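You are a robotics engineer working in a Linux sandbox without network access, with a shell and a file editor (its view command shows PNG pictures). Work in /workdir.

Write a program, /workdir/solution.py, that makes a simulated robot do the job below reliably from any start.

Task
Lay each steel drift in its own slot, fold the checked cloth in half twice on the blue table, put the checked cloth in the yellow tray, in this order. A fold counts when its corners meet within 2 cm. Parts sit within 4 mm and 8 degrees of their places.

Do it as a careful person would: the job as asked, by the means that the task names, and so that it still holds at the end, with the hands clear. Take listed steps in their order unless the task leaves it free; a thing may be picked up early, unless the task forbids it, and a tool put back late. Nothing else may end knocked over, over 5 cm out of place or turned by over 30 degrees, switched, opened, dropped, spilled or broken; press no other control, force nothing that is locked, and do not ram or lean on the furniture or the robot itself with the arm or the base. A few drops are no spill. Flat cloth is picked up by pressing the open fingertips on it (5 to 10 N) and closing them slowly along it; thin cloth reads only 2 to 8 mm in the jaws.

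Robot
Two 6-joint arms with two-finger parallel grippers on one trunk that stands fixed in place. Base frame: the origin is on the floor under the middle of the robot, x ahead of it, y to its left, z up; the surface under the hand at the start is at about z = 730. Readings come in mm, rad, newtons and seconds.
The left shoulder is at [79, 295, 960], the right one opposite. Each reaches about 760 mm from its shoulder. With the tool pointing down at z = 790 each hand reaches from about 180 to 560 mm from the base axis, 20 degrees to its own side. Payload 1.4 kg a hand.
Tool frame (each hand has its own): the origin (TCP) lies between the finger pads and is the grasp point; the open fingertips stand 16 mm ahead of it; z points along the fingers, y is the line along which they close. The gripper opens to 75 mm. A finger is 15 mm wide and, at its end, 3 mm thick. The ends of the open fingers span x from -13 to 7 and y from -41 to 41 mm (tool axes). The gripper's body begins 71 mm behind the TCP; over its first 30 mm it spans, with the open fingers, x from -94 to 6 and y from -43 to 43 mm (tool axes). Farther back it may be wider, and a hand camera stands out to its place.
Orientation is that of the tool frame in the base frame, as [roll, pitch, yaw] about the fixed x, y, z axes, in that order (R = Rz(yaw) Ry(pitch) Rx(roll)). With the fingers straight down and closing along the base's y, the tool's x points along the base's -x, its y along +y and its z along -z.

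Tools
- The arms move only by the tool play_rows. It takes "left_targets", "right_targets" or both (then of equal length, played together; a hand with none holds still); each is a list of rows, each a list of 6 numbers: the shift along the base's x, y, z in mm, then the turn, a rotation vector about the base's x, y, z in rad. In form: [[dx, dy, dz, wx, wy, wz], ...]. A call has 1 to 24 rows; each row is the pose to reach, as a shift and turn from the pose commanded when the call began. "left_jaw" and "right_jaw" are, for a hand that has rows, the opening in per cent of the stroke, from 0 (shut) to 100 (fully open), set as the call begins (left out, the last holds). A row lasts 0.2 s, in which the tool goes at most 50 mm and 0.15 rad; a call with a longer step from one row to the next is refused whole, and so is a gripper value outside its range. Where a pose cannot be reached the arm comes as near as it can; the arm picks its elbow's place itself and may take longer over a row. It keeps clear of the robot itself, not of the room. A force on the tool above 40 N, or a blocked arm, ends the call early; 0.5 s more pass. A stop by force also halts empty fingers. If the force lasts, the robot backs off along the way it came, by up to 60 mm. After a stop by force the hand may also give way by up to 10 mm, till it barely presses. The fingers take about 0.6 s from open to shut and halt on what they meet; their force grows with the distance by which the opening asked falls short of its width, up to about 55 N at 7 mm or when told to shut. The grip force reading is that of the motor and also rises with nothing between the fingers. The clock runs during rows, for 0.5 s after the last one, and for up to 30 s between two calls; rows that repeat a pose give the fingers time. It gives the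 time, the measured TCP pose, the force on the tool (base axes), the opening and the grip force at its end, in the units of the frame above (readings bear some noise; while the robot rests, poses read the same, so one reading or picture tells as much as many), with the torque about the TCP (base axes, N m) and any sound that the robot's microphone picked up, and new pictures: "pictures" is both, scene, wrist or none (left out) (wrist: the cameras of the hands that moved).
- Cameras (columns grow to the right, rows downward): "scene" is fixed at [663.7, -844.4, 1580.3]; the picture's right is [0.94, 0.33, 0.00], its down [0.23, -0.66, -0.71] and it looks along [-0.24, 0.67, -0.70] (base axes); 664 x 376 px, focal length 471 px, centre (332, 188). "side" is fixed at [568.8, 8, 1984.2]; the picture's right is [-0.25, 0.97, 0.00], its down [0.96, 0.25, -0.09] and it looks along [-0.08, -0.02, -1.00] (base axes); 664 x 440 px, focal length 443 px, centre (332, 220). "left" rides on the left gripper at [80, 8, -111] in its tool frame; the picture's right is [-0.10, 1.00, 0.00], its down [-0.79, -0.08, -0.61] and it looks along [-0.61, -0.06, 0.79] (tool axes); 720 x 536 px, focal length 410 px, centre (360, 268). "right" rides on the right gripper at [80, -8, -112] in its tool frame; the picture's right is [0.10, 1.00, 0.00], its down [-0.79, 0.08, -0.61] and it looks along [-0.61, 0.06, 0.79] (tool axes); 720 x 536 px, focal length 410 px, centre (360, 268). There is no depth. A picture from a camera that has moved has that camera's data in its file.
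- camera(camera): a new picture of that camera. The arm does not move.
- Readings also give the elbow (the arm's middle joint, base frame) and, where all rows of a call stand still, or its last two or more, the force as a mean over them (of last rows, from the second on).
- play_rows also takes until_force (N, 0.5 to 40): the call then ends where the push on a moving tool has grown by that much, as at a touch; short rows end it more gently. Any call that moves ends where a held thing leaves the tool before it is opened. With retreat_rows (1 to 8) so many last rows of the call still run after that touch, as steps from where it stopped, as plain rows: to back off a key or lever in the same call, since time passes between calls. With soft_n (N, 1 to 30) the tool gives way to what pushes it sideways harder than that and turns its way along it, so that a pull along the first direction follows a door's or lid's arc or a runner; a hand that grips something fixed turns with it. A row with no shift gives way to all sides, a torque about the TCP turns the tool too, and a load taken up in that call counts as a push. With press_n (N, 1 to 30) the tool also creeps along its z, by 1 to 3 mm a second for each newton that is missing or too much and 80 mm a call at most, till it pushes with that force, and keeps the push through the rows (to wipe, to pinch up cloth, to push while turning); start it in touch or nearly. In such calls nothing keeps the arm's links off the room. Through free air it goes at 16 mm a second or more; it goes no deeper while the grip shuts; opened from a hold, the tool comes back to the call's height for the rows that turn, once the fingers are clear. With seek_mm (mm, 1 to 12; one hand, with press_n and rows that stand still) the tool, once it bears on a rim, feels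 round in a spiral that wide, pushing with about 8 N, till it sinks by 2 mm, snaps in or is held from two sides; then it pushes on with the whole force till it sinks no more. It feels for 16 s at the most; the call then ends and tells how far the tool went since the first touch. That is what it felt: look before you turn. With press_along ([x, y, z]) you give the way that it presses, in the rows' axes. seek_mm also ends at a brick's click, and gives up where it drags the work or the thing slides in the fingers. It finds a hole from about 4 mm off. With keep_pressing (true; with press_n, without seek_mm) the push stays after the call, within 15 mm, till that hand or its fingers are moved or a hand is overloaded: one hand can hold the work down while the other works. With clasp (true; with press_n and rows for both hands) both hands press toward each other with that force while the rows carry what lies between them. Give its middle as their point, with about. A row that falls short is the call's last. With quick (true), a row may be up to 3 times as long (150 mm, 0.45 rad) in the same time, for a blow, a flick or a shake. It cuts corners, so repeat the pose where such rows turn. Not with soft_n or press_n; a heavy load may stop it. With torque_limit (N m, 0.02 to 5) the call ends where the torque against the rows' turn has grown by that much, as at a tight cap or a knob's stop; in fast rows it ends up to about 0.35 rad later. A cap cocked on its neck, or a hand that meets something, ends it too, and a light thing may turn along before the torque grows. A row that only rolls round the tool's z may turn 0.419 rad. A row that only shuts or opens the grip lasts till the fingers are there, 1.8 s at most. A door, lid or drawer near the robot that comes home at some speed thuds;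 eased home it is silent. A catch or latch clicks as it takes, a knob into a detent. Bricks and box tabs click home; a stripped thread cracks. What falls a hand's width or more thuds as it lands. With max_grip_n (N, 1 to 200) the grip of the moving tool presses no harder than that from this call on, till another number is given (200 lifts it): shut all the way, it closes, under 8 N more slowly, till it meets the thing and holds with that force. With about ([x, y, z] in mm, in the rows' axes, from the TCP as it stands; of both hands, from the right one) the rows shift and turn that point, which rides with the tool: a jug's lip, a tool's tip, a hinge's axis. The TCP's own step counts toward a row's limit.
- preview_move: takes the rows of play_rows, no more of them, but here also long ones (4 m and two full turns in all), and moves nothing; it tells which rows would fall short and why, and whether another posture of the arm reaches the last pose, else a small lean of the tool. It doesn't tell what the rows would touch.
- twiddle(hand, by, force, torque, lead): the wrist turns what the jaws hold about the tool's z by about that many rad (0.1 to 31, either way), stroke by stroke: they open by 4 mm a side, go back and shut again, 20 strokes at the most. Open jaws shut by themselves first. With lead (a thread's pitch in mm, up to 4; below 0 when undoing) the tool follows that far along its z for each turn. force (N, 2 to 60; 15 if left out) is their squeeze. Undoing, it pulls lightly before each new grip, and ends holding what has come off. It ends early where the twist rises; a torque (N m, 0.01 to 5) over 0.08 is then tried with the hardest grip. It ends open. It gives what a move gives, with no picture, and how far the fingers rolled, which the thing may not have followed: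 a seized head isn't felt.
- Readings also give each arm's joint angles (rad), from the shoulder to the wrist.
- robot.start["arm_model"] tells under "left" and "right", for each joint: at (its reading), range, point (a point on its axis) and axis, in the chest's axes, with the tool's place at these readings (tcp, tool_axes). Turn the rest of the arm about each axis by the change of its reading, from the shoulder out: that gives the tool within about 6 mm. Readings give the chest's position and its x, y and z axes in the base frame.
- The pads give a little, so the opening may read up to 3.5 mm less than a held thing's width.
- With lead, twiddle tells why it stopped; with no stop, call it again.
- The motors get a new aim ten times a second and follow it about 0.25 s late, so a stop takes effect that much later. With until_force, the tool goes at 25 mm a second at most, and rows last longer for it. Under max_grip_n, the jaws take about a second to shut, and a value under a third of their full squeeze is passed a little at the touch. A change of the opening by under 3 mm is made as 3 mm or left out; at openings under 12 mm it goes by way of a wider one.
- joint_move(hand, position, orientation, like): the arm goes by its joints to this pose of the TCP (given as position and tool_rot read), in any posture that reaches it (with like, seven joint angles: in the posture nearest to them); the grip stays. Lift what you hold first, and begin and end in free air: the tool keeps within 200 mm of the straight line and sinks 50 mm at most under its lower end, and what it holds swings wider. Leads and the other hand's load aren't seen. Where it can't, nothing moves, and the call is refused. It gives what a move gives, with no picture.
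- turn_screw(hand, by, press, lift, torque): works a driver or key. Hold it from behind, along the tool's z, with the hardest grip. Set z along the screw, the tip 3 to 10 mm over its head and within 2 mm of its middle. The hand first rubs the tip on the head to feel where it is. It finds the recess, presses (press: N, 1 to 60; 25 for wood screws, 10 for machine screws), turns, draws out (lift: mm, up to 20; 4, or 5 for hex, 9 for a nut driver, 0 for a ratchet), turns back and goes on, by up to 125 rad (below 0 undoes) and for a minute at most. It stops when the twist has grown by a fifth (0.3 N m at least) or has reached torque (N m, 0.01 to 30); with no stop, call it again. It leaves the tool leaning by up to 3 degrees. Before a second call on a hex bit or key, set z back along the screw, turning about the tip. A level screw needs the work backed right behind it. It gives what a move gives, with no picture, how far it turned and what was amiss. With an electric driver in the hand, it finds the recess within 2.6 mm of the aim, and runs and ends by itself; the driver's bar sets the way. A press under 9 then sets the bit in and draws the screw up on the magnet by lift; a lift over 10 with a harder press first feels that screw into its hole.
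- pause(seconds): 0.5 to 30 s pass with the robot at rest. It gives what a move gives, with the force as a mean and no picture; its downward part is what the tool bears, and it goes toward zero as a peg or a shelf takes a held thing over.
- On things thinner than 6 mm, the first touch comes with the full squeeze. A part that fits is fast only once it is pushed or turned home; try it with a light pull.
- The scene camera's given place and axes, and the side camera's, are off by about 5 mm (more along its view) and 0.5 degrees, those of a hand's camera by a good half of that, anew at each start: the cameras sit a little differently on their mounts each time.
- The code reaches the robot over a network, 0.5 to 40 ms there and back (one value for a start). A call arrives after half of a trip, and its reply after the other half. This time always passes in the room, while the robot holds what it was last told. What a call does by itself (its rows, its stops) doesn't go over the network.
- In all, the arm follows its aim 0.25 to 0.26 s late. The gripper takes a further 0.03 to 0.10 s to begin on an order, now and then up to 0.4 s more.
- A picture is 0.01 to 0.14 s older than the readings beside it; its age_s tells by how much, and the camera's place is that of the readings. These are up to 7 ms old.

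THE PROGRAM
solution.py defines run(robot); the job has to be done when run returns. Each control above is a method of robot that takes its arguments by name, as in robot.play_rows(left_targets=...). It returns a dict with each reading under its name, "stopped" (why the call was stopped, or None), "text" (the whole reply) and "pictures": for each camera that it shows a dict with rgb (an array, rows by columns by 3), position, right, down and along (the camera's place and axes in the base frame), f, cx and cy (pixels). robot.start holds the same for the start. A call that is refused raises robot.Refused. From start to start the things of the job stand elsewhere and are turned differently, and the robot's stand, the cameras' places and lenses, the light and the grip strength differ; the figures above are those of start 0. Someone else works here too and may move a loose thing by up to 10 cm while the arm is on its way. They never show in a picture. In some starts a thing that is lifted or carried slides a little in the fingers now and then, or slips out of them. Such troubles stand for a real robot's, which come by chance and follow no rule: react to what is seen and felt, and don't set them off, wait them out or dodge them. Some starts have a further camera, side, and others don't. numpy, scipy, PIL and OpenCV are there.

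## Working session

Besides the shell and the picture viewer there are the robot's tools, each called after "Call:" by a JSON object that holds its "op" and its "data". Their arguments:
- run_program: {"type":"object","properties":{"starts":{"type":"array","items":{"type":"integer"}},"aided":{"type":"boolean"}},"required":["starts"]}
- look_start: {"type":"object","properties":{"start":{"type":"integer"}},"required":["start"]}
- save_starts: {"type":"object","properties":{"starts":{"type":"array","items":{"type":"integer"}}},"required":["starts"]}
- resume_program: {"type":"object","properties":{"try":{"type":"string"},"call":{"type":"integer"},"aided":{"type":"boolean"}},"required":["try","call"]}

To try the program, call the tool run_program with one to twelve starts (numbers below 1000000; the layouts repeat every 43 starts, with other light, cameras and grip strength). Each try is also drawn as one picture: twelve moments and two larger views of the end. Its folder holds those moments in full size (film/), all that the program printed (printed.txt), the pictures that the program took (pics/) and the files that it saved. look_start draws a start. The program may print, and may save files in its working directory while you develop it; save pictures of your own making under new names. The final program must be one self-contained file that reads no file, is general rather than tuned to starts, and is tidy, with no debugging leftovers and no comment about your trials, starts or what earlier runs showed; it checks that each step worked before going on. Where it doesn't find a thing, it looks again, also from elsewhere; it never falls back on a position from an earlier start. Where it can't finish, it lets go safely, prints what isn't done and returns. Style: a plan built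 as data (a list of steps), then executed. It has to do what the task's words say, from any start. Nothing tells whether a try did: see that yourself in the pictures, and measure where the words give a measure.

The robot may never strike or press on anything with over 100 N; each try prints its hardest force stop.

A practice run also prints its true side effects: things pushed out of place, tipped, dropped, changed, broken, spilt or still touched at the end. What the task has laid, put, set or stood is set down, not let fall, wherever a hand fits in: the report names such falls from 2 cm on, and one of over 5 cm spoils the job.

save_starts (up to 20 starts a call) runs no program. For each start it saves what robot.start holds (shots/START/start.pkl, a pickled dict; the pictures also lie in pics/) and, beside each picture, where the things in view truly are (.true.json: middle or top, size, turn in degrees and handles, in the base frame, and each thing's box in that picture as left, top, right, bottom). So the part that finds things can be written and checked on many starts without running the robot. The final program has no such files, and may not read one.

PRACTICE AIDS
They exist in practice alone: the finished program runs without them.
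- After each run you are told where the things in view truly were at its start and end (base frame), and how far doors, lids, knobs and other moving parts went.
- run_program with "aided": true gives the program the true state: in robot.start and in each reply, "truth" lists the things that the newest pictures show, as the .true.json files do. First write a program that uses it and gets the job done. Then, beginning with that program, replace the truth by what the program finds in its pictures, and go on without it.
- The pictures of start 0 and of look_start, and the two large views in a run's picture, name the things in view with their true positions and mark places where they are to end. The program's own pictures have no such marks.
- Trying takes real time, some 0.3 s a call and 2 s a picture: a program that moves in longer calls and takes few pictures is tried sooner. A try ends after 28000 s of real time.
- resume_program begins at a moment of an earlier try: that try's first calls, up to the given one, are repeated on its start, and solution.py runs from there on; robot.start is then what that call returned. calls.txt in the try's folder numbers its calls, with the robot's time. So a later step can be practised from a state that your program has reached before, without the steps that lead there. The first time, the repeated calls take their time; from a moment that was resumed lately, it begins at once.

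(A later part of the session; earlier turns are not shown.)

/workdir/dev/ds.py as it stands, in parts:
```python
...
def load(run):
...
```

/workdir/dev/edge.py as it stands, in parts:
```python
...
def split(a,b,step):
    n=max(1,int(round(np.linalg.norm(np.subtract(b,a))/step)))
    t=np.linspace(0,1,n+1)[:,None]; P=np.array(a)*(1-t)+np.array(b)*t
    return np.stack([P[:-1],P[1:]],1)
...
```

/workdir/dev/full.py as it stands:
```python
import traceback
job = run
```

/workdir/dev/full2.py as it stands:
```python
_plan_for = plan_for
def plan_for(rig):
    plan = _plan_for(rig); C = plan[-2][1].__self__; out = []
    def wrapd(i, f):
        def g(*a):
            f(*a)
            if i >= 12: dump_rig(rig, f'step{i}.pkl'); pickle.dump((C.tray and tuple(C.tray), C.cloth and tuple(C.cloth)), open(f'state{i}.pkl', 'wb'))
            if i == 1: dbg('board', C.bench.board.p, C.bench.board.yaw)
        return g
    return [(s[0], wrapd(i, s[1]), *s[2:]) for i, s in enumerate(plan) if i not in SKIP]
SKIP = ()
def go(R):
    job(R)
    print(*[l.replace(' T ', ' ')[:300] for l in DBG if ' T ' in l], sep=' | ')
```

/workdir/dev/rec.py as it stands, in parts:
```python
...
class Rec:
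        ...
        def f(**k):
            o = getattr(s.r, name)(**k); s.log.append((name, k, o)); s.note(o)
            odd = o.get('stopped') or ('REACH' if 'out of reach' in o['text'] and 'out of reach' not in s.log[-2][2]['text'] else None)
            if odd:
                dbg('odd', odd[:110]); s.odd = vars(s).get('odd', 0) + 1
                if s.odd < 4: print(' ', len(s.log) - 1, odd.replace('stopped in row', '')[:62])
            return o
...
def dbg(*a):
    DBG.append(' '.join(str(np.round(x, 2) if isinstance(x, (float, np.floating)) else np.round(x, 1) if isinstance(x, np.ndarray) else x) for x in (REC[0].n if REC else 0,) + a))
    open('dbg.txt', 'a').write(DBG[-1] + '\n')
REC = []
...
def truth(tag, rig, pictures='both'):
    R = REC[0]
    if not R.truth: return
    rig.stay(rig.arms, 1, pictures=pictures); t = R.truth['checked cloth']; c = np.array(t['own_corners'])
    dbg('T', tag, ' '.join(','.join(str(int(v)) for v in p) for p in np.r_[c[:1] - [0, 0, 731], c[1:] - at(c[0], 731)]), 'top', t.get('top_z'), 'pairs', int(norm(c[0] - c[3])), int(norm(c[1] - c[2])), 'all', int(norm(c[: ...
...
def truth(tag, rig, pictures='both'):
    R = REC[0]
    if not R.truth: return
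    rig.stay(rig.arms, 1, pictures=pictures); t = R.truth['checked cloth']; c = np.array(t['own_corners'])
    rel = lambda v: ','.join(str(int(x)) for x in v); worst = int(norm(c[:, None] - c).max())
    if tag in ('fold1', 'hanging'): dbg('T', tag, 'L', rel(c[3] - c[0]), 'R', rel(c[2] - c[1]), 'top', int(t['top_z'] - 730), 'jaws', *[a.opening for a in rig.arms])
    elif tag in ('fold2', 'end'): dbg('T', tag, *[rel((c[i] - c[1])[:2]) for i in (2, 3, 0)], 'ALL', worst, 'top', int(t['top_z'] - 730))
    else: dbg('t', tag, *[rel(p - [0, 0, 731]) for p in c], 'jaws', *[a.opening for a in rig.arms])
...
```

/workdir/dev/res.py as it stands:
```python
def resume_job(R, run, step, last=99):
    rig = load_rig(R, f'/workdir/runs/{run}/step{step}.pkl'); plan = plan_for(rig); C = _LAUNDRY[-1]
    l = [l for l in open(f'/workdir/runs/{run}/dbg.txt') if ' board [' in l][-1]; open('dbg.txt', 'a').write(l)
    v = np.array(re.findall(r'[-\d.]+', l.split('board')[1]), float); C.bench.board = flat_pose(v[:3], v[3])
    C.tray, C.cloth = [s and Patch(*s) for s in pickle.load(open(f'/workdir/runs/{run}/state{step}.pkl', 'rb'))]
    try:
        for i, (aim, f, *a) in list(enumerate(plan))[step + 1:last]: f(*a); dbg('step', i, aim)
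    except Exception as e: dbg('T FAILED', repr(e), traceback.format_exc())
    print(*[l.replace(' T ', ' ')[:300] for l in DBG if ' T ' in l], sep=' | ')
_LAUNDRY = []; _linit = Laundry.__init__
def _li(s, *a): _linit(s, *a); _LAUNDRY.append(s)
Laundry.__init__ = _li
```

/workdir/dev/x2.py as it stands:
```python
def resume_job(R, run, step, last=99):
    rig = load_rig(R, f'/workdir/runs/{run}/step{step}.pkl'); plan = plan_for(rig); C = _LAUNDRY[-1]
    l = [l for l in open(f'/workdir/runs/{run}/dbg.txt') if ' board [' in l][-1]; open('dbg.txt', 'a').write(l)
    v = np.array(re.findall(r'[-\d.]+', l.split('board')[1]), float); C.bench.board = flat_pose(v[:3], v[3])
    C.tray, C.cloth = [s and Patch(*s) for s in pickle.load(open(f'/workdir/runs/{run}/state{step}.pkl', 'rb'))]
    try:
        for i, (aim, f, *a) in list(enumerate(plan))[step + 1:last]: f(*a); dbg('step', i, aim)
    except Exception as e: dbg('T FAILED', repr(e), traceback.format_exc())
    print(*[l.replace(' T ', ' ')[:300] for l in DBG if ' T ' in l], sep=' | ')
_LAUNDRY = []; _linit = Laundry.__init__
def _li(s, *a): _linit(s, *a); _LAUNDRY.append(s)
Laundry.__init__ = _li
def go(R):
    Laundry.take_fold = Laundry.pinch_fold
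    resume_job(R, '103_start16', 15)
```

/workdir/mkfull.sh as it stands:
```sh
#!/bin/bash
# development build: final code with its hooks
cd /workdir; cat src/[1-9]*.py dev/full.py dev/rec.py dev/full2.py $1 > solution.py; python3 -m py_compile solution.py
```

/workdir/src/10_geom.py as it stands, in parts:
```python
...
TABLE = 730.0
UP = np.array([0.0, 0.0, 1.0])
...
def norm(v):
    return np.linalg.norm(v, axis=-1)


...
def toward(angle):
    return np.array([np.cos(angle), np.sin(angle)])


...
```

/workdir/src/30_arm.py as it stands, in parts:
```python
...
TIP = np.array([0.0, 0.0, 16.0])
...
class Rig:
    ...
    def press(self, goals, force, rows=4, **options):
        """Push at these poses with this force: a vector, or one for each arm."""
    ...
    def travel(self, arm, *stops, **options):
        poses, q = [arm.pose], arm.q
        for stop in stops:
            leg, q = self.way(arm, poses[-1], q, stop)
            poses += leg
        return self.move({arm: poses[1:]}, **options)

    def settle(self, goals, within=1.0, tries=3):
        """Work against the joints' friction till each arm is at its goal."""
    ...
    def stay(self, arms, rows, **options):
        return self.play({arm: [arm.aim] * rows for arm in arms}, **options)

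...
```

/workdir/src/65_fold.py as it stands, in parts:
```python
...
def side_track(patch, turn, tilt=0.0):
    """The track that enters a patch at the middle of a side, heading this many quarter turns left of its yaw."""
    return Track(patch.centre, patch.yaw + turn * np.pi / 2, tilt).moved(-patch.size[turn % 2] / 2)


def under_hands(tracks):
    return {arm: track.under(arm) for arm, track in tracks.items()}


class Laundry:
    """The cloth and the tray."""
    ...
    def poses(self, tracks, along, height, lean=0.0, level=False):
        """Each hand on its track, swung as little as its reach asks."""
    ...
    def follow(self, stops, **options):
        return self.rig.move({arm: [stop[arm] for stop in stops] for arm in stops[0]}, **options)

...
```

Call:
{"op": "run_program", "data": {"starts": [129,131,134,137,141,144,146,148,152,161,162,166]}}

```text
start 129: the program ran to its end; ended at 483 s after 276 calls; force stops 0; side effects: none; picture: runs/107_start129/film.png
truly, at the start (base frame, mm): long drift middle [384.0, 187.0, 738.0], turned 103.0 degrees; medium drift middle [362.0, 377.0, 738.0], turned -97.0 degrees; short drift middle [303.0, 168.0, 738.0], turned 123.0 degrees; stubby drift middle [432.0, 330.0, 738.0], turned -136.0 degrees; tiny drift middle [458.0, 145.0, 738.0], turned -45.0 degrees; checked cloth middle [493.0, -95.0, 731.0], its own corners [[316.0, 38.0, 731.0], [361.0, -270.0, 731.0], [673.0, -228.0, 731.0], [628.0, 84.0, 731.0]], 100% lying open; blue table top [545.0, -15.0, 730.0], turned -90.0 degrees; yellow tray top [422.0, -390.0, 734.0], turned -96.0 degrees; yellow tray middle [422.0, -390.0, 745.0], turned -96.0 degrees
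truly, at the end (base frame, mm): long drift middle [579.0, 336.0, 754.0], turned -180.0 degrees; medium drift middle [579.0, 288.0, 754.0], turned 180.0 degrees; short drift middle [579.0, 241.0, 754.0], turned -180.0 degrees; stubby drift middle [579.0, 192.0, 754.0], turned 179.0 degrees; tiny drift middle [579.0, 144.0, 754.0], turned 0.0 degrees; checked cloth middle [423.0, -390.0, 738.0], its own corners [[503.0, -326.0, 736.0], [505.0, -322.0, 738.0], [505.0, -326.0, 740.0], [506.0, -329.0, 735.0]], 27% lying open; blue table top [545.0, -15.0, 730.0], turned -90.0 degrees; yellow tray top [422.0, -390.0, 734.0], turned -96.0 degrees; yellow tray middle [422.0, -390.0, 745.0], turned -96.0 degrees
The drifts lie in their slots, and the folded cloth lies in the tray.

start 131: the program ran to its end; ended at 533 s after 291 calls; force stops 0; side effects: none; picture: runs/107_start131/film.png
truly, at the start (base frame, mm): long drift middle [417.0, 245.0, 738.0], turned -92.0 degrees; medium drift middle [348.0, 169.0, 738.0], turned -107.0 degrees; short drift middle [458.0, 225.0, 738.0], turned -96.0 degrees; stubby drift middle [460.0, 394.0, 738.0], turned 103.0 degrees; tiny drift middle [477.0, 118.0, 738.0], turned -103.0 degrees; checked cloth middle [516.0, -73.0, 731.0], its own corners [[341.0, 63.0, 731.0], [384.0, -250.0, 731.0], [694.0, -208.0, 731.0], [653.0, 104.0, 731.0]], 100% lying open; blue table top [595.0, -15.0, 730.0], turned -90.0 degrees; yellow tray top [495.0, -387.0, 734.0], turned -93.0 degrees; yellow tray middle [495.0, -387.0, 745.0], turned -93.0 degrees
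truly, at the end (base frame, mm): long drift middle [629.0, 336.0, 754.0], turned 0.0 degrees; medium drift middle [630.0, 288.0, 754.0], turned 0.0 degrees; short drift middle [629.0, 241.0, 754.0], turned 0.0 degrees; stubby drift middle [629.0, 192.0, 754.0], turned 0.0 degrees; tiny drift middle [629.0, 145.0, 754.0], turned 0.0 degrees; checked cloth middle [493.0, -401.0, 738.0], its own corners [[565.0, -327.0, 736.0], [565.0, -325.0, 740.0], [567.0, -329.0, 741.0], [568.0, -329.0, 735.0]], 27% lying open; blue table top [595.0, -15.0, 730.0], turned -90.0 degrees; yellow tray top [495.0, -387.0, 734.0], turned -93.0 degrees; yellow tray middle [495.0, -387.0, 745.0], turned -93.0 degrees
truly, parts that move: door turns from 0 (shut) to 100 (open) degrees: 0 at the start, 0 to 0 on the way, 0 at the end
The drifts lie in their slots, and the folded cloth lies in the tray.

start 134: the program ran to its end; ended at 451 s after 255 calls; force stops 0; side effects: none; picture: runs/107_start134/film.png
truly, at the start (base frame, mm): long drift middle [357.0, 360.0, 738.0], turned 7.0 degrees; medium drift middle [267.0, 261.0, 738.0], turned 80.0 degrees; short drift middle [380.0, 292.0, 738.0], turned -157.0 degrees; stubby drift middle [299.0, 101.0, 738.0], turned -42.0 degrees; tiny drift middle [431.0, 172.0, 738.0], turned 55.0 degrees; checked cloth middle [520.0, -92.0, 731.0], its own corners [[348.0, 48.0, 731.0], [382.0, -263.0, 731.0], [695.0, -231.0, 731.0], [661.0, 82.0, 731.0]], 100% lying open; blue table top [545.0, -15.0, 730.0], turned -90.0 degrees; yellow tray top [504.0, -377.0, 734.0], turned -92.0 degrees; yellow tray middle [504.0, -377.0, 745.0], turned -92.0 degrees
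truly, at the end (base frame, mm): long drift middle [580.0, 335.0, 754.0], turned 0.0 degrees; medium drift middle [579.0, 289.0, 754.0], turned 0.0 degrees; short drift middle [580.0, 240.0, 754.0], turned 179.0 degrees; stubby drift middle [579.0, 193.0, 754.0], turned 0.0 degrees; tiny drift middle [579.0, 144.0, 754.0], turned 0.0 degrees; checked cloth middle [508.0, -375.0, 738.0], its own corners [[579.0, -303.0, 736.0], [585.0, -300.0, 739.0], [587.0, -301.0, 741.0], [584.0, -307.0, 735.0]], 26% lying open; blue table top [545.0, -15.0, 730.0], turned -90.0 degrees; yellow tray top [504.0, -377.0, 734.0], turned -92.0 degrees; yellow tray middle [504.0, -377.0, 745.0], turned -92.0 degrees
The drifts lie in their slots, and the folded cloth lies in the tray.

start 137: the program ran to its end; ended at 502 s after 269 calls; force stops 0; side effects: none; picture: runs/107_start137/film.png
truly, at the start (base frame, mm): long drift middle [410.0, 238.0, 738.0], turned -99.0 degrees; medium drift middle [327.0, 251.0, 738.0], turned 115.0 degrees; short drift middle [457.0, 286.0, 738.0], turned -91.0 degrees; stubby drift middle [421.0, 416.0, 738.0], turned -23.0 degrees; tiny drift middle [497.0, 164.0, 738.0], turned -122.0 degrees; checked cloth middle [562.0, -28.0, 731.0], its own corners [[402.0, 125.0, 731.0], [412.0, -190.0, 731.0], [725.0, -181.0, 731.0], [717.0, 134.0, 731.0]], 100% lying open; blue table top [595.0, 35.0, 730.0], turned -90.0 degrees; yellow tray top [587.0, -342.0, 734.0], turned -79.0 degrees
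truly, at the end (base frame, mm): long drift middle [629.0, 386.0, 754.0], turned 0.0 degrees; medium drift middle [629.0, 338.0, 754.0], turned -179.0 degrees; short drift middle [630.0, 289.0, 754.0], turned -1.0 degrees; stubby drift middle [629.0, 242.0, 754.0], turned 0.0 degrees; tiny drift middle [629.0, 195.0, 754.0], turned 0.0 degrees; checked cloth middle [585.0, -356.0, 738.0], its own corners [[650.0, -274.0, 736.0], [652.0, -274.0, 740.0], [656.0, -280.0, 740.0], [654.0, -277.0, 735.0]], 27% lying open; blue table top [595.0, 35.0, 730.0], turned -90.0 degrees; yellow tray top [587.0, -342.0, 734.0], turned -79.0 degrees; yellow tray middle [587.0, -342.0, 745.0], turned -79.0 degrees
truly, parts that move: door turns from 0 (shut) to 100 (open) degrees: 0 at the start, 0 to 0 on the way, 0 at the end
The drifts lie in their slots, and the folded cloth lies in the tray.

start 141: the program ran to its end; ended at 361 s after 194 calls; force stops 0; side effects: none; picture: runs/107_start141/film.png
truly, at the start (base frame, mm): long drift middle [437.0, 168.0, 738.0], turned -92.0 degrees; medium drift middle [354.0, 342.0, 738.0], turned -85.0 degrees; short drift middle [444.0, 367.0, 738.0], turned -108.0 degrees; stubby drift middle [500.0, 348.0, 738.0], turned 96.0 degrees; tiny drift middle [512.0, 120.0, 738.0], turned -132.0 degrees; checked cloth middle [602.0, -88.0, 731.0], its own corners [[433.0, 55.0, 731.0], [459.0, -252.0, 731.0], [774.0, -231.0, 731.0], [747.0, 83.0, 731.0]], 100% lying open; blue table top [595.0, -15.0, 730.0], turned -90.0 degrees; yellow tray top [562.0, -370.0, 734.0], turned -92.0 degrees; yellow tray middle [562.0, -370.0, 745.0], turned -92.0 degrees
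truly, at the end (base frame, mm): long drift middle [629.0, 336.0, 754.0], turned 0.0 degrees; medium drift middle [629.0, 288.0, 754.0], turned -180.0 degrees; short drift middle [629.0, 241.0, 754.0], turned 180.0 degrees; stubby drift middle [629.0, 191.0, 754.0], turned 0.0 degrees; tiny drift middle [629.0, 144.0, 754.0], turned 0.0 degrees; checked cloth middle [602.0, -88.0, 731.0], its own corners [[433.0, 55.0, 731.0], [459.0, -252.0, 731.0], [774.0, -231.0, 731.0], [747.0, 83.0, 731.0]], 100% lying open; blue table top [595.0, -15.0, 730.0], turned -90.0 degrees; yellow tray top [562.0, -370.0, 734.0], turned -92.0 degrees; yellow tray middle [562.0, -370.0, 745.0], turned -92.0 degrees; door middle [-149.0, 522.0, 999.0], turned to 0.0 degrees (shut 0.0, open 100.0)
truly, parts that move: door turns from 0 (shut) to 100 (open) degrees: 0 at the start, 0 to 0 on the way, 0 at the end
Could not fold the cloth once: the cloth's hem cannot be taken up.
Not done: fold the cloth once; fold the cloth again; turn the folded cloth to the tray; put the cloth in the tray; take the hands clear

start 144: the program ran to its end; ended at 498 s after 281 calls; force stops 1, the hardest at 40 N; side effects: none; picture: runs/107_start144/film.png
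truly, at the start (base frame, mm): long drift middle [309.0, 207.0, 738.0], turned -90.0 degrees; medium drift middle [432.0, 151.0, 738.0], turned 84.0 degrees; short drift middle [485.0, 90.0, 738.0], turned -90.0 degrees; stubby drift middle [552.0, 370.0, 738.0], turned -169.0 degrees; tiny drift middle [386.0, 50.0, 738.0], turned -167.0 degrees; checked cloth middle [574.0, -138.0, 731.0], its own corners [[404.0, 4.0, 731.0], [435.0, -310.0, 731.0], [747.0, -280.0, 731.0], [718.0, 34.0, 731.0]], 100% lying open; blue table top [595.0, -65.0, 730.0], turned -90.0 degrees; yellow tray top [439.0, -448.0, 734.0], turned -93.0 degrees; yellow tray middle [439.0, -448.0, 745.0], turned -93.0 degrees
truly, at the end (base frame, mm): long drift middle [629.0, 285.0, 754.0], turned 0.0 degrees; medium drift middle [629.0, 238.0, 754.0], turned 0.0 degrees; short drift middle [629.0, 189.0, 754.0], turned 0.0 degrees; stubby drift middle [634.0, 142.0, 756.0], turned -179.0 degrees; tiny drift middle [630.0, 93.0, 754.0], turned -178.0 degrees; checked cloth middle [443.0, -433.0, 738.0], its own corners [[524.0, -368.0, 736.0], [522.0, -364.0, 739.0], [523.0, -364.0, 740.0], [527.0, -372.0, 735.0]], 26% lying open; blue table top [595.0, -65.0, 730.0], turned -90.0 degrees; yellow tray top [439.0, -448.0, 734.0], turned -93.0 degrees; yellow tray middle [439.0, -448.0, 745.0], turned -93.0 degrees; door middle [-149.0, 472.0, 999.0], turned to 0.0 degrees (shut 0.0, open 100.0)
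truly, parts that move: door turns from 0 (shut) to 100 (open) degrees: 0 at the start, 0 to 0 on the way, 0 at the end
The drifts lie in their slots, and the folded cloth lies in the tray.

start 146: the program ran to its end; ended at 556 s after 323 calls; force stops 0; side effects: none; picture: runs/107_start146/film.png
truly, at the start (base frame, mm): long drift middle [324.0, 361.0, 738.0], turned -91.0 degrees; medium drift middle [261.0, 316.0, 738.0], turned -94.0 degrees; short drift middle [367.0, 235.0, 738.0], turned -95.0 degrees; stubby drift middle [395.0, 438.0, 738.0], turned 179.0 degrees; tiny drift middle [413.0, 190.0, 738.0], turned -90.0 degrees; checked cloth middle [479.0, -16.0, 731.0], its own corners [[310.0, 128.0, 731.0], [338.0, -187.0, 731.0], [651.0, -160.0, 731.0], [624.0, 155.0, 731.0]], 100% lying open; blue table top [495.0, 35.0, 730.0], turned -90.0 degrees; yellow tray top [390.0, -348.0, 734.0], turned -92.0 degrees; yellow tray middle [390.0, -348.0, 745.0], turned -92.0 degrees
truly, at the end (base frame, mm): long drift middle [529.0, 385.0, 754.0], turned 0.0 degrees; medium drift middle [584.0, 335.0, 761.0], turned -2.0 degrees; short drift middle [529.0, 290.0, 754.0], turned -1.0 degrees; stubby drift middle [529.0, 243.0, 754.0], turned 179.0 degrees; tiny drift middle [529.0, 194.0, 754.0], turned 0.0 degrees; checked cloth middle [479.0, -16.0, 731.0], its own corners [[310.0, 128.0, 731.0], [338.0, -187.0, 731.0], [651.0, -160.0, 731.0], [624.0, 155.0, 731.0]], 100% lying open; blue table top [495.0, 35.0, 730.0], turned -90.0 degrees; yellow tray top [390.0, -348.0, 734.0], turned -92.0 degrees; yellow tray middle [390.0, -348.0, 745.0], turned -92.0 degrees
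Could not see the medium drift into its slot: the medium drift will not go into its slot.
Not done: see the medium drift into its slot; see the short drift into its slot; see the stubby drift into its slot; see the tiny drift into its slot; find the tray; fold the cloth once; fold the cloth again; turn the folded cloth to the tray; put the cloth in the tray; take the hands clear

start 148: the program ran to its end; ended at 500 s after 277 calls; force stops 0; side effects: none; picture: runs/107_start148/film.png
truly, at the start (base frame, mm): long drift middle [314.0, 258.0, 738.0], turned -87.0 degrees; medium drift middle [237.0, 210.0, 738.0], turned 81.0 degrees; short drift middle [358.0, 267.0, 738.0], turned -93.0 degrees; stubby drift middle [352.0, 431.0, 738.0], turned -120.0 degrees; tiny drift middle [410.0, 173.0, 738.0], turned -103.0 degrees; checked cloth middle [474.0, -15.0, 731.0], its own corners [[286.0, 101.0, 731.0], [361.0, -205.0, 731.0], [665.0, -127.0, 731.0], [592.0, 173.0, 731.0]], 100% lying open; blue table top [495.0, 35.0, 730.0], turned -90.0 degrees; yellow tray top [377.0, -344.0, 734.0], turned -84.0 degrees; yellow tray middle [377.0, -344.0, 745.0], turned -84.0 degrees
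truly, at the end (base frame, mm): long drift middle [529.0, 386.0, 754.0], turned 0.0 degrees; medium drift middle [529.0, 337.0, 754.0], turned 0.0 degrees; short drift middle [529.0, 290.0, 754.0], turned 0.0 degrees; stubby drift middle [529.0, 242.0, 754.0], turned -180.0 degrees; tiny drift middle [529.0, 195.0, 754.0], turned 0.0 degrees; checked cloth middle [379.0, -337.0, 738.0], its own corners [[441.0, -254.0, 736.0], [444.0, -253.0, 742.0], [445.0, -255.0, 743.0], [446.0, -258.0, 735.0]], 26% lying open; blue table top [495.0, 35.0, 730.0], turned -90.0 degrees; yellow tray top [377.0, -344.0, 734.0], turned -84.0 degrees; yellow tray middle [377.0, -344.0, 745.0], turned -84.0 degrees
The drifts lie in their slots, and the folded cloth lies in the tray.

start 152: the program ran to its end; ended at 1339 s after 651 calls; force stops 0; side effects: none; picture: runs/107_start152/film.png
truly, at the start (base frame, mm): long drift middle [360.0, 180.0, 738.0], turned -90.0 degrees; medium drift middle [297.0, 245.0, 738.0], turned -87.0 degrees; short drift middle [424.0, 143.0, 738.0], turned -79.0 degrees; stubby drift middle [431.0, 285.0, 738.0], turned 161.0 degrees; tiny drift middle [359.0, 59.0, 738.0], turned -2.0 degrees; checked cloth middle [464.0, -125.0, 731.0], its own corners [[308.0, 32.0, 731.0], [310.0, -284.0, 731.0], [623.0, -283.0, 731.0], [623.0, 33.0, 731.0]], 100% lying open; blue table top [545.0, -65.0, 730.0], turned -90.0 degrees; yellow tray top [386.0, -449.0, 734.0], turned -91.0 degrees; yellow tray middle [386.0, -449.0, 745.0], turned -91.0 degrees
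truly, at the end (base frame, mm): long drift middle [579.0, 285.0, 754.0], turned 0.0 degrees; medium drift middle [579.0, 238.0, 754.0], turned 0.0 degrees; short drift middle [579.0, 191.0, 754.0], turned 180.0 degrees; stubby drift middle [579.0, 142.0, 754.0], turned 179.0 degrees; tiny drift middle [361.0, 26.0, 739.0], turned -3.0 degrees; checked cloth middle [464.0, -125.0, 731.0], its own corners [[308.0, 32.0, 731.0], [310.0, -284.0, 731.0], [623.0, -283.0, 731.0], [623.0, 33.0, 731.0]], 100% lying open; blue table top [545.0, -65.0, 730.0], turned -90.0 degrees; yellow tray top [386.0, -449.0, 734.0], turned -91.0 degrees; yellow tray middle [386.0, -449.0, 745.0], turned -91.0 degrees
Could not see the tiny drift into its slot: the tiny drift is not to be found.
Not done: see the tiny drift into its slot; find the tray; fold the cloth once; fold the cloth again; turn the folded cloth to the tray; put the cloth in the tray; take the hands clear

start 161: the program ran to its end; ended at 521 s after 282 calls; force stops 0; side effects: none; picture: runs/107_start161/film.png
truly, at the start (base frame, mm): long drift middle [406.0, 164.0, 738.0], turned -97.0 degrees; medium drift middle [332.0, 238.0, 738.0], turned 65.0 degrees; short drift middle [466.0, 117.0, 738.0], turned 96.0 degrees; stubby drift middle [489.0, 288.0, 738.0], turned -65.0 degrees; tiny drift middle [514.0, 145.0, 738.0], turned -92.0 degrees; checked cloth middle [485.0, -137.0, 731.0], its own corners [[312.0, 2.0, 731.0], [349.0, -312.0, 731.0], [661.0, -276.0, 731.0], [626.0, 38.0, 731.0]], 100% lying open; blue table top [595.0, -65.0, 730.0], turned -90.0 degrees; yellow tray top [566.0, -421.0, 734.0], turned -89.0 degrees
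truly, at the end (base frame, mm): long drift middle [629.0, 286.0, 754.0], turned 0.0 degrees; medium drift middle [629.0, 238.0, 754.0], turned 0.0 degrees; short drift middle [629.0, 190.0, 754.0], turned 180.0 degrees; stubby drift middle [629.0, 141.0, 754.0], turned 0.0 degrees; tiny drift middle [629.0, 93.0, 754.0], turned 0.0 degrees; checked cloth middle [569.0, -420.0, 739.0], its own corners [[650.0, -347.0, 736.0], [647.0, -345.0, 743.0], [652.0, -380.0, 740.0], [652.0, -349.0, 735.0]], 26% lying open; blue table top [595.0, -65.0, 730.0], turned -90.0 degrees; yellow tray top [566.0, -421.0, 734.0], turned -89.0 degrees; door middle [-149.0, 472.0, 999.0], turned to 0.0 degrees (shut 0.0, open 100.0); yellow tray middle [566.0, -421.0, 745.0], turned -89.0 degrees
truly, parts that move: door turns from 0 (shut) to 100 (open) degrees: 0 at the start, 0 to 0 on the way, 0 at the end
The drifts lie in their slots, and the folded cloth lies in the tray.

start 162: the program ran to its end; ended at 528 s after 307 calls; force stops 0; side effects: none; picture: runs/107_start162/film.png
truly, at the start (base frame, mm): long drift middle [395.0, 266.0, 738.0], turned -91.0 degrees; medium drift middle [386.0, 436.0, 738.0], turned 67.0 degrees; short drift middle [496.0, 245.0, 738.0], turned -88.0 degrees; stubby drift middle [335.0, 284.0, 738.0], turned 84.0 degrees; tiny drift middle [487.0, 463.0, 738.0], turned -118.0 degrees; checked cloth middle [586.0, 34.0, 731.0], its own corners [[435.0, 196.0, 731.0], [427.0, -120.0, 731.0], [740.0, -128.0, 731.0], [750.0, 187.0, 731.0]], 100% lying open; blue table top [595.0, 85.0, 730.0], turned -90.0 degrees; yellow tray top [474.0, -305.0, 734.0], turned -86.0 degrees; yellow tray middle [474.0, -305.0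, 745.0], turned -86.0 degrees
truly, at the end (base frame, mm): long drift middle [681.0, 435.0, 760.0], turned 0.0 degrees; medium drift middle [629.0, 387.0, 754.0], turned -1.0 degrees; short drift middle [629.0, 340.0, 754.0], turned 0.0 degrees; stubby drift middle [629.0, 292.0, 754.0], turned 0.0 degrees; tiny drift middle [629.0, 243.0, 754.0], turned -180.0 degrees; checked cloth middle [586.0, 34.0, 731.0], its own corners [[435.0, 196.0, 731.0], [427.0, -120.0, 731.0], [740.0, -128.0, 731.0], [750.0, 187.0, 731.0]], 100% lying open; blue table top [595.0, 85.0, 730.0], turned -90.0 degrees; yellow tray top [474.0, -305.0, 734.0], turned -86.0 degrees; yellow tray middle [474.0, -305.0, 745.0], turned -86.0 degrees
Could not see the long drift into its slot: the long drift will not go into its slot.
Not done: see the long drift into its slot; see the medium drift into its slot; see the short drift into its slot; see the stubby drift into its slot; see the tiny drift into its slot; find the tray; fold the cloth once; fold the cloth again; turn the folded cloth to the tray; put the cloth in the tray; take the hands clear

start 166: the program ran to its end; ended at 580 s after 307 calls; force stops 0; side effects: none; picture: runs/107_start166/film.png
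truly, at the start (base frame, mm): long drift middle [307.0, 204.0, 738.0], turned -99.0 degrees; medium drift middle [254.0, 330.0, 738.0], turned -92.0 degrees; short drift middle [357.0, 181.0, 738.0], turned -93.0 degrees; stubby drift middle [358.0, 428.0, 738.0], turned 146.0 degrees; tiny drift middle [397.0, 316.0, 738.0], turned -91.0 degrees; checked cloth middle [402.0, -37.0, 731.0], its own corners [[225.0, 96.0, 731.0], [272.0, -216.0, 731.0], [583.0, -170.0, 731.0], [536.0, 142.0, 731.0]], 100% lying open; blue table top [495.0, 35.0, 730.0], turned -90.0 degrees; yellow tray top [476.0, -342.0, 734.0], turned -84.0 degrees; yellow tray middle [476.0, -342.0, 745.0], turned -84.0 degrees
truly, at the end (base frame, mm): long drift middle [529.0, 386.0, 754.0], turned 1.0 degrees; medium drift middle [529.0, 338.0, 754.0], turned 0.0 degrees; short drift middle [529.0, 290.0, 754.0], turned 0.0 degrees; stubby drift middle [529.0, 242.0, 754.0], turned 180.0 degrees; tiny drift middle [529.0, 194.0, 754.0], turned 0.0 degrees; checked cloth middle [470.0, -338.0, 740.0], its own corners [[522.0, -259.0, 736.0], [520.0, -232.0, 743.0], [543.0, -281.0, 745.0], [515.0, -251.0, 735.0]], 29% lying open; blue table top [495.0, 35.0, 730.0], turned -90.0 degrees; yellow tray top [476.0, -342.0, 734.0], turned -84.0 degrees; yellow tray middle [476.0, -342.0, 745.0], turned -84.0 degrees
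The drifts lie in their slots, and the folded cloth lies in the tray.
```

```bash
cd /workdir && ./mkfull.sh; ls runs/107_start146/pics | wc -l; ls runs/107_start146/pics | head -5
```

```text
182
000_left.json
000_left.png
000_right.json
000_right.png
000_scene.json
```

Call:
{"op": "run_program", "data": {"starts": [141,144,146,152,161,162,166], "aided": true}}

```text
start 141: the program ran to its end; ended at 348 s after 182 calls; force stops 0; side effects: none; picture: runs/108_start141/film.png
truly, at the start (base frame, mm): long drift middle [437.0, 168.0, 738.0], turned -92.0 degrees; medium drift middle [354.0, 342.0, 738.0], turned -85.0 degrees; short drift middle [444.0, 367.0, 738.0], turned -108.0 degrees; stubby drift middle [500.0, 348.0, 738.0], turned 96.0 degrees; tiny drift middle [512.0, 120.0, 738.0], turned -132.0 degrees; checked cloth middle [602.0, -88.0, 731.0], its own corners [[433.0, 55.0, 731.0], [459.0, -252.0, 731.0], [774.0, -231.0, 731.0], [747.0, 83.0, 731.0]], 100% lying open; blue table top [595.0, -15.0, 730.0], turned -90.0 degrees; yellow tray top [562.0, -370.0, 734.0], turned -92.0 degrees; yellow tray middle [562.0, -370.0, 745.0], turned -92.0 degrees
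truly, at the end (base frame, mm): long drift middle [629.0, 336.0, 754.0], turned 0.0 degrees; medium drift middle [629.0, 288.0, 754.0], turned 180.0 degrees; short drift middle [629.0, 240.0, 754.0], turned 180.0 degrees; stubby drift middle [629.0, 192.0, 754.0], turned 0.0 degrees; tiny drift middle [629.0, 144.0, 754.0], turned 0.0 degrees; checked cloth middle [602.0, -88.0, 731.0], its own corners [[433.0, 55.0, 731.0], [459.0, -252.0, 731.0], [774.0, -231.0, 731.0], [747.0, 83.0, 731.0]], 100% lying open; blue table top [595.0, -15.0, 730.0], turned -90.0 degrees; yellow tray top [562.0, -370.0, 734.0], turned -92.0 degrees; yellow tray middle [562.0, -370.0, 745.0], turned -92.0 degrees; door middle [-149.0, 522.0, 999.0], turned to 0.0 degrees (shut 0.0, open 100.0)
truly, parts that move: door turns from 0 (shut) to 100 (open) degrees: 0 at the start, 0 to 0 on the way, 0 at the end
Could not fold the cloth once: the cloth's hem cannot be taken up.
Not done: fold the cloth once; fold the cloth again; turn the folded cloth to the tray; put the cloth in the tray; take the hands clear
162 no corners | 168 no corners | 174 no corners | 180 no corners | 180 FAILED Trouble("the cloth's hem cannot be taken up") Traceback (most recent call last):
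  File "solution.py", line 1814, in run
    action(*arguments)
    ~~~~~~^^^^^^^^^^^^
  File "solution.py", line 1948, in g
    f(*a)
    ~^^^^
  File "solution.py", line 1702, in first_fold
    raise Trouble

start 144: the program ran to its end; ended at 544 s after 283 calls; force stops 0; side effects: none; picture: runs/108_start144/film.png
truly, at the start (base frame, mm): long drift middle [309.0, 207.0, 738.0], turned -90.0 degrees; medium drift middle [432.0, 151.0, 738.0], turned 84.0 degrees; short drift middle [485.0, 90.0, 738.0], turned -90.0 degrees; stubby drift middle [552.0, 370.0, 738.0], turned -169.0 degrees; tiny drift middle [386.0, 50.0, 738.0], turned -167.0 degrees; checked cloth middle [574.0, -138.0, 731.0], its own corners [[404.0, 4.0, 731.0], [435.0, -310.0, 731.0], [747.0, -280.0, 731.0], [718.0, 34.0, 731.0]], 100% lying open; blue table top [595.0, -65.0, 730.0], turned -90.0 degrees; yellow tray top [439.0, -448.0, 734.0], turned -93.0 degrees; yellow tray middle [439.0, -448.0, 745.0], turned -93.0 degrees
truly, at the end (base frame, mm): long drift middle [629.0, 286.0, 754.0], turned 0.0 degrees; medium drift middle [629.0, 238.0, 754.0], turned 0.0 degrees; short drift middle [629.0, 190.0, 754.0], turned -1.0 degrees; stubby drift middle [632.0, 141.0, 756.0], turned 180.0 degrees; tiny drift middle [629.0, 93.0, 754.0], turned 180.0 degrees; checked cloth middle [440.0, -456.0, 738.0], its own corners [[522.0, -390.0, 736.0], [517.0, -387.0, 741.0], [520.0, -391.0, 741.0], [525.0, -394.0, 735.0]], 27% lying open; blue table top [595.0, -65.0, 730.0], turned -90.0 degrees; yellow tray top [439.0, -448.0, 734.0], turned -93.0 degrees; yellow tray middle [439.0, -448.0, 745.0], turned -93.0 degrees; door middle [-149.0, 472.0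, 999.0], turned to 0.0 degrees (shut 0.0, open 100.0)
truly, parts that move: door turns from 0 (shut) to 100 (open) degrees: 0 at the start, 0 to 0 on the way, 0 at the end
The drifts lie in their slots, and the folded cloth lies in the tray.
172 scoop 47 45 jaws 2.3 2.3 behind 0.0 | 186 fold1 L -5,3,2 R 0,5,7 top 9 | 195 fold1 L 1,5,2 R 3,1,7 top 9 | 210 scoop 47 46 jaws 3.9 5.1 behind 0.0 | 213 fold1 L 1,5,2 R 0,0,2 top 11 | 222 fold1 L 1,5,2 R 3,-1,1 top 9 | 237 scoop 48 45 jaws 3.9 6.6 behind 0.0 | 252 fold2 2,4,1 4,10,7 -1,9,8 XY 10 ALL 12 top 17 | 267 fold2 -4,3,1 -11,6,7 -10,1,8 XY 12 ALL 14 top 17 | 282 seen [ 433.8 -455.5] -0.08 [153.9 150.1] 1.03 off [-4.5 -7.1] | 282 end -3,4,1 -8,7,6 -5,3,6 XY 10 ALL 12 top 25

start 146: the program ran to its end; ended at 536 s after 285 calls; force stops 0; side effects: none; picture: runs/108_start146/film.png
truly, at the start (base frame, mm): long drift middle [324.0, 361.0, 738.0], turned -91.0 degrees; medium drift middle [261.0, 316.0, 738.0], turned -94.0 degrees; short drift middle [367.0, 235.0, 738.0], turned -95.0 degrees; stubby drift middle [395.0, 438.0, 738.0], turned 179.0 degrees; tiny drift middle [413.0, 190.0, 738.0], turned -90.0 degrees; checked cloth middle [479.0, -16.0, 731.0], its own corners [[310.0, 128.0, 731.0], [338.0, -187.0, 731.0], [651.0, -160.0, 731.0], [624.0, 155.0, 731.0]], 100% lying open; blue table top [495.0, 35.0, 730.0], turned -90.0 degrees; yellow tray top [390.0, -348.0, 734.0], turned -92.0 degrees; yellow tray middle [390.0, -348.0, 745.0], turned -92.0 degrees
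truly, at the end (base frame, mm): long drift middle [529.0, 386.0, 754.0], turned 0.0 degrees; medium drift middle [529.0, 338.0, 754.0], turned 0.0 degrees; short drift middle [529.0, 290.0, 754.0], turned 0.0 degrees; stubby drift middle [529.0, 243.0, 754.0], turned 180.0 degrees; tiny drift middle [529.0, 195.0, 754.0], turned 3.0 degrees; checked cloth middle [389.0, -364.0, 738.0], its own corners [[463.0, -292.0, 736.0], [462.0, -289.0, 743.0], [463.0, -291.0, 744.0], [468.0, -295.0, 735.0]], 27% lying open; blue table top [495.0, 35.0, 730.0], turned -90.0 degrees; yellow tray top [390.0, -348.0, 734.0], turned -92.0 degrees; yellow tray middle [390.0, -348.0, 745.0], turned -92.0 degrees
The drifts lie in their slots, and the folded cloth lies in the tray.
197 scoop 47 44 jaws 2.4 2.4 behind 0.0 | 210 fold1 L -7,5,2 R 0,5,6 top 12 | 219 fold1 L 2,7,3 R 5,1,5 top 11 | 234 scoop 49 46 jaws 5.0 6.4 behind 0.0 | 247 fold2 3,6,2 8,10,3 3,8,7 XY 12 ALL 13 top 24 | 267 fold2 -6,4,2 -8,9,3 -8,4,7 XY 12 ALL 12 top 24 | 284 seen [ 381.5 -360.2] 0.03 [157.2 151.2] 1.02 off [ -4.6 -13.1] | 284 end -5,3,1 -6,6,8 -5,4,9 XY 8 ALL 11 top 24

start 152: the program ran to its end; ended at 502 s after 278 calls; force stops 0; side effects: none; picture: runs/108_start152/film.png
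truly, at the start (base frame, mm): long drift middle [360.0, 180.0, 738.0], turned -90.0 degrees; medium drift middle [297.0, 245.0, 738.0], turned -87.0 degrees; short drift middle [424.0, 143.0, 738.0], turned -79.0 degrees; stubby drift middle [431.0, 285.0, 738.0], turned 161.0 degrees; tiny drift middle [359.0, 59.0, 738.0], turned -2.0 degrees; checked cloth middle [464.0, -125.0, 731.0], its own corners [[308.0, 32.0, 731.0], [310.0, -284.0, 731.0], [623.0, -283.0, 731.0], [623.0, 33.0, 731.0]], 100% lying open; blue table top [545.0, -65.0, 730.0], turned -90.0 degrees; yellow tray top [386.0, -449.0, 734.0], turned -91.0 degrees; yellow tray middle [386.0, -449.0, 745.0], turned -91.0 degrees
truly, at the end (base frame, mm): long drift middle [579.0, 286.0, 754.0], turned 0.0 degrees; medium drift middle [579.0, 238.0, 754.0], turned 0.0 degrees; short drift middle [579.0, 191.0, 754.0], turned 0.0 degrees; stubby drift middle [579.0, 142.0, 754.0], turned -180.0 degrees; tiny drift middle [579.0, 94.0, 754.0], turned 0.0 degrees; checked cloth middle [386.0, -453.0, 738.0], its own corners [[462.0, -384.0, 736.0], [462.0, -381.0, 744.0], [464.0, -384.0, 745.0], [464.0, -385.0, 735.0]], 26% lying open; blue table top [545.0, -65.0, 730.0], turned -90.0 degrees; yellow tray top [386.0, -449.0, 734.0], turned -91.0 degrees; yellow tray middle [386.0, -449.0, 745.0], turned -91.0 degrees
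The drifts lie in their slots, and the folded cloth lies in the tray.
166 scoop 47 44 jaws 2.8 2.5 behind 0.0 | 180 fold1 L -3,-1,2 R 0,4,6 top 8 | 189 fold1 L -2,2,2 R 2,1,5 top 8 | 204 scoop 48 45 jaws 4.2 4.8 behind 0.0 | 207 fold1 L -1,3,2 R 6,2,4 top 15 | 216 fold1 L -1,3,2 R 3,0,2 top 10 | 231 scoop 49 43 jaws 4.2 7.0 behind 0.0 | 246 fold2 1,3,1 7,5,10 3,2,10 XY 8 ALL 13 top 28 | 261 fold2 -2,1,2 -3,7,10 -1,3,10 XY 7 ALL 12 top 28 | 277 seen [ 376.4 -451.1] -0.03 [157.  152.7] 1.03 off [-3.8 -4.6] | 277 end -2,1,1 -2,4,9 0,1,10 XY 4 ALL 10 top 23

start 161: the program ran to its end; ended at 528 s after 282 calls; force stops 0; side effects: none; picture: runs/108_start161/film.png
truly, at the start (base frame, mm): long drift middle [406.0, 164.0, 738.0], turned -97.0 degrees; medium drift middle [332.0, 238.0, 738.0], turned 65.0 degrees; short drift middle [466.0, 117.0, 738.0], turned 96.0 degrees; stubby drift middle [489.0, 288.0, 738.0], turned -65.0 degrees; tiny drift middle [514.0, 145.0, 738.0], turned -92.0 degrees; checked cloth middle [485.0, -137.0, 731.0], its own corners [[312.0, 2.0, 731.0], [349.0, -312.0, 731.0], [661.0, -276.0, 731.0], [626.0, 38.0, 731.0]], 100% lying open; blue table top [595.0, -65.0, 730.0], turned -90.0 degrees; yellow tray top [566.0, -421.0, 734.0], turned -89.0 degrees
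truly, at the end (base frame, mm): long drift middle [629.0, 286.0, 754.0], turned -1.0 degrees; medium drift middle [629.0, 238.0, 754.0], turned -1.0 degrees; short drift middle [629.0, 191.0, 754.0], turned 180.0 degrees; stubby drift middle [629.0, 142.0, 754.0], turned 1.0 degrees; tiny drift middle [629.0, 93.0, 754.0], turned 0.0 degrees; checked cloth middle [563.0, -419.0, 738.0], its own corners [[638.0, -339.0, 737.0], [632.0, -339.0, 741.0], [652.0, -381.0, 738.0], [640.0, -340.0, 735.0]], 28% lying open; blue table top [595.0, -65.0, 730.0], turned -90.0 degrees; yellow tray top [566.0, -421.0, 734.0], turned -89.0 degrees; door middle [-149.0, 472.0, 999.0], turned to 0.0 degrees (shut 0.0, open 100.0); yellow tray middle [566.0, -421.0, 745.0], turned -89.0 degrees
truly, parts that move: door turns from 0 (shut) to 100 (open) degrees: 0 at the start, 0 to 0 on the way, 0 at the end
  203  9 (left hand): the arm was blocked (arm near the other arm); 
The drifts lie in their slots, and the folded cloth lies in the tray.
183 scoop 48 44 jaws 2.3 2.9 behind 0.0 | 196 fold1 L -4,3,1 R 0,3,4 top 9 | 205 fold1 L 1,4,1 R 4,0,5 top 9 | 222 scoop 49 47 jaws 6.3 6.3 behind 0.0 | 237 fold2 2,4,1 -1,7,5 -9,1,5 XY 11 ALL 12 top 17 | 252 fold2 -4,2,1 -7,-1,5 -4,-10,5 XY 12 ALL 12 top 16 | 263 seen off None | 265 end -3,3,1 -7,0,5 -4,-9,5 XY 12 ALL 12 top 16 | 281 seen [ 559.5 -420.5] -0.03 [163.1 157. ] 1.01 off [-5.8  4.3] | 281 end -2,1,2 -8,1,6 12,-41,3 XY 46 ALL 46 top 28

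start 162: the program ran to its end; ended at 577 s after 327 calls; force stops 0; side effects: none; picture: runs/108_start162/film.png
truly, at the start (base frame, mm): long drift middle [395.0, 266.0, 738.0], turned -91.0 degrees; medium drift middle [386.0, 436.0, 738.0], turned 67.0 degrees; short drift middle [496.0, 245.0, 738.0], turned -88.0 degrees; stubby drift middle [335.0, 284.0, 738.0], turned 84.0 degrees; tiny drift middle [487.0, 463.0, 738.0], turned -118.0 degrees; checked cloth middle [586.0, 34.0, 731.0], its own corners [[435.0, 196.0, 731.0], [427.0, -120.0, 731.0], [740.0, -128.0, 731.0], [750.0, 187.0, 731.0]], 100% lying open; blue table top [595.0, 85.0, 730.0], turned -90.0 degrees; yellow tray top [474.0, -305.0, 734.0], turned -86.0 degrees; yellow tray middle [474.0, -305.0, 745.0], turned -86.0 degrees
truly, at the end (base frame, mm): long drift middle [629.0, 435.0, 754.0], turned 0.0 degrees; medium drift middle [629.0, 387.0, 754.0], turned -1.0 degrees; short drift middle [629.0, 340.0, 754.0], turned 0.0 degrees; stubby drift middle [629.0, 291.0, 754.0], turned 0.0 degrees; tiny drift middle [631.0, 243.0, 754.0], turned -178.0 degrees; checked cloth middle [469.0, -306.0, 740.0], its own corners [[528.0, -223.0, 736.0], [533.0, -222.0, 743.0], [547.0, -239.0, 738.0], [530.0, -224.0, 735.0]], 25% lying open; blue table top [595.0, 85.0, 730.0], turned -90.0 degrees; yellow tray top [474.0, -305.0, 734.0], turned -86.0 degrees; yellow tray middle [474.0, -305.0, 745.0], turned -86.0 degrees
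truly, parts that move: second tool chest drawer slides from 0 (shut) to 375 (open) mm: 0 at the start, 0 to 0 on the way, 0 at the end; top tool chest drawer slides from 0 (shut) to 375 (open) mm: 0 at the start, 0 to 0 on the way, 0 at the end
  177  7 (left hand): the held thing left the tool; the commanded po
The drifts lie in their slots, and the folded cloth lies in the tray.
242 scoop 44 46 jaws 2.4 2.4 behind 0.0 | 256 fold1 L -4,2,1 R -1,3,5 top 8 | 265 fold1 L 1,4,1 R 3,1,4 top 8 | 280 scoop 47 46 jaws 4.0 6.0 behind 0.0 | 294 fold2 1,4,1 4,1,7 0,-3,7 XY 7 ALL 9 top 17 | 309 fold2 -2,2,1 1,4,8 4,-1,7 XY 6 ALL 9 top 16 | 326 seen [ 460.4 -307.4] 0.14 [166.  140.4] 1.03 off [-7.1  2.6] | 326 end -2,1,1 3,2,8 17,-15,3 XY 24 ALL 24 top 39

start 166: the program ran to its end; ended at 479 s after 256 calls; force stops 0; side effects: none; picture: runs/108_start166/film.png
truly, at the start (base frame, mm): long drift middle [307.0, 204.0, 738.0], turned -99.0 degrees; medium drift middle [254.0, 330.0, 738.0], turned -92.0 degrees; short drift middle [357.0, 181.0, 738.0], turned -93.0 degrees; stubby drift middle [358.0, 428.0, 738.0], turned 146.0 degrees; tiny drift middle [397.0, 316.0, 738.0], turned -91.0 degrees; checked cloth middle [402.0, -37.0, 731.0], its own corners [[225.0, 96.0, 731.0], [272.0, -216.0, 731.0], [583.0, -170.0, 731.0], [536.0, 142.0, 731.0]], 100% lying open; blue table top [495.0, 35.0, 730.0], turned -90.0 degrees; yellow tray top [476.0, -342.0, 734.0], turned -84.0 degrees; yellow tray middle [476.0, -342.0, 745.0], turned -84.0 degrees
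truly, at the end (base frame, mm): long drift middle [529.0, 386.0, 754.0], turned 0.0 degrees; medium drift middle [529.0, 338.0, 754.0], turned 0.0 degrees; short drift middle [529.0, 290.0, 754.0], turned 0.0 degrees; stubby drift middle [529.0, 243.0, 754.0], turned 180.0 degrees; tiny drift middle [529.0, 194.0, 754.0], turned 0.0 degrees; checked cloth middle [476.0, -338.0, 738.0], its own corners [[540.0, -259.0, 736.0], [543.0, -254.0, 739.0], [543.0, -257.0, 741.0], [543.0, -260.0, 735.0]], 27% lying open; blue table top [495.0, 35.0, 730.0], turned -90.0 degrees; yellow tray top [476.0, -342.0, 734.0], turned -84.0 degrees; yellow tray middle [476.0, -342.0, 745.0], turned -84.0 degrees
The drifts lie in their slots, and the folded cloth lies in the tray.
172 scoop 45 44 jaws 2.3 2.9 behind 0.0 | 186 fold1 L -5,2,3 R 1,3,4 top 8 | 195 fold1 L 0,5,2 R 3,-1,4 top 8 | 210 scoop 48 45 jaws 4.2 5.5 behind 0.0 | 225 fold2 0,4,1 11,6,6 4,5,7 XY 12 ALL 13 top 24 | 240 fold2 -4,2,1 -2,12,6 -3,5,7 XY 12 ALL 13 top 25 | 255 seen [ 464.3 -336.6] 0.11 [159.2 148.1] 1.02 off [-3.9  6.8] | 255 end -3,1,1 0,6,4 0,3,6 XY 6 ALL 7 top 23
```

```bash
cd /workdir && for r in 108_start161 108_start162 104_start56 104_start89 104_start93 104_start52 104_start70 104_start44; do echo $r $(grep -E 'step (5|15) ' runs/$r/dbg.txt | cut -d' ' -f1-3) $(ls runs/$r | grep state | tr '\n' ' ') $(grep -E ' t (shut|lifted)' runs/$r/dbg.txt | tail -2 | awk '{print $NF}'); done
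cat dev/res.py > dev/x2.py && cat >> dev/x2.py <<'E'
P = dict(span=52, out=7, force=7, step=7, thick=6, maxlean=0.4)
def take2(self, packet):
    rig, arm = self.rig, self.rig.right
    way, span, thick = {arm: side_track(packet, 1)}, P['span'], P['thick']
    pin = span - P['out']
    def pose(gap, rise=0):
        lean = min(np.arcsin(thick / max(gap, thick)), P['maxlean'])
        return self.poses(way, pin - gap / 2 * np.cos(lean), thick - gap / 2 * np.sin(lean) + rise, lean, True)
    rig.travel(arm, pose(span, 80)[arm], jaw=span, max_grip_n=200)
    self.follow([pose(span, 45), pose(span, 25)], pace=20, hold=1)
    rig.settle(pose(span, 25), 1.5, 2)
    rig.press(pose(span), -P['force'] * UP, rows=6)
    def note(tag):
        c = np.array(REC[0].truth['checked cloth']['own_corners']); t = arm.pose(TIP + [0, arm.opening / 2, 0]), arm.pose(TIP - [0, arm.opening / 2, 0])
        tr = way[arm]; f = lambda p: f"{(p[:2] - tr.start) @ toward(tr.way):.0f}/{p[2] - TABLE:.0f}"
        dbg('T', tag, arm.opening, *[f(p) for p in sorted(t, key=lambda p: p[1])], 'c', *[int((p[:2] - tr.start) @ toward(tr.way)) for p in c])
    note('down')
    for gap in np.arange(span - P['step'], 12, -P['step']):
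        rig.press(pose(gap), -P['force'] * UP, rows=1, jaw=gap, pictures='scene' if P.get('pics') else 'none')
        note('')
    rig.press(pose(8), -3 * UP, rows=2, jaw=0, max_grip_n=60)
    rig.stay([arm], 3); note('shut')
    way2 = under_hands(way)
    self.go(way2, (0, 25, 0.4, True), (-5, 65, 0.6, True), pace=12, hold=1, pictures='both'); note('lifted')
def go(R):
    Laundry.take_fold = take2
    run = which(R, '10[48]_*')
    resume_job(R, run, 15)
E
cat >> dev/x2.py <<'E'
def which(R, pattern):
    import glob
    T = {t['name']: t for t in R.start['truth']}; c = np.array(T['checked cloth']['own_corners'])
    for d in sorted(glob.glob(f'/workdir/runs/{pattern}')):
        try: s = pickle.load(open(d + '/state15.pkl', 'rb')); n = [int(l.split()[0]) for l in open(d + '/dbg.txt') if ' step ' in l and 'turn the folded' in l][0]
        except Exception: continue
        L = [l for l in open(d + '/dbg.txt')]
        if norm(s[1][0] - c.mean(0)[:2]) > 150: continue
        log = pickle.load(open(d + '/log.pkl', 'rb')); o = log[n][2]
        c2 = np.array([t for t in o['truth'] if t['name'] == 'checked cloth'][0]['own_corners'])
        if abs(c - c2).max() < 2.5: return d.split('/')[-1]
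E
./mkfull.sh dev/x2.py
```

```text
108_start161 91 step 5 254 step 15 state12.pkl state13.pkl state14.pkl state15.pkl state16.pkl state17.pkl 0.0 2.5
108_start162 128 step 5 311 step 15 state12.pkl state13.pkl state14.pkl state15.pkl state16.pkl state17.pkl 1.8 1.8
104_start56 127 step 5 state12.pkl state13.pkl state14.pkl state15.pkl state16.pkl state17.pkl 4.3 4.3
104_start89 124 step 5 state12.pkl state13.pkl state14.pkl state15.pkl state16.pkl state17.pkl 4.3 4.0
104_start93 123 step 5 state12.pkl state13.pkl state14.pkl state15.pkl state16.pkl state17.pkl 4.3 4.0
104_start52 177 step 5 state12.pkl state13.pkl state14.pkl state15.pkl state16.pkl state17.pkl 2.3 2.1
104_start70 123 step 5 state12.pkl state13.pkl state14.pkl state15.pkl state16.pkl state17.pkl 3.7 3.3
104_start44 135 step 5 state12.pkl state13.pkl state14.pkl state15.pkl state16.pkl state17.pkl 3.1 3.1
```

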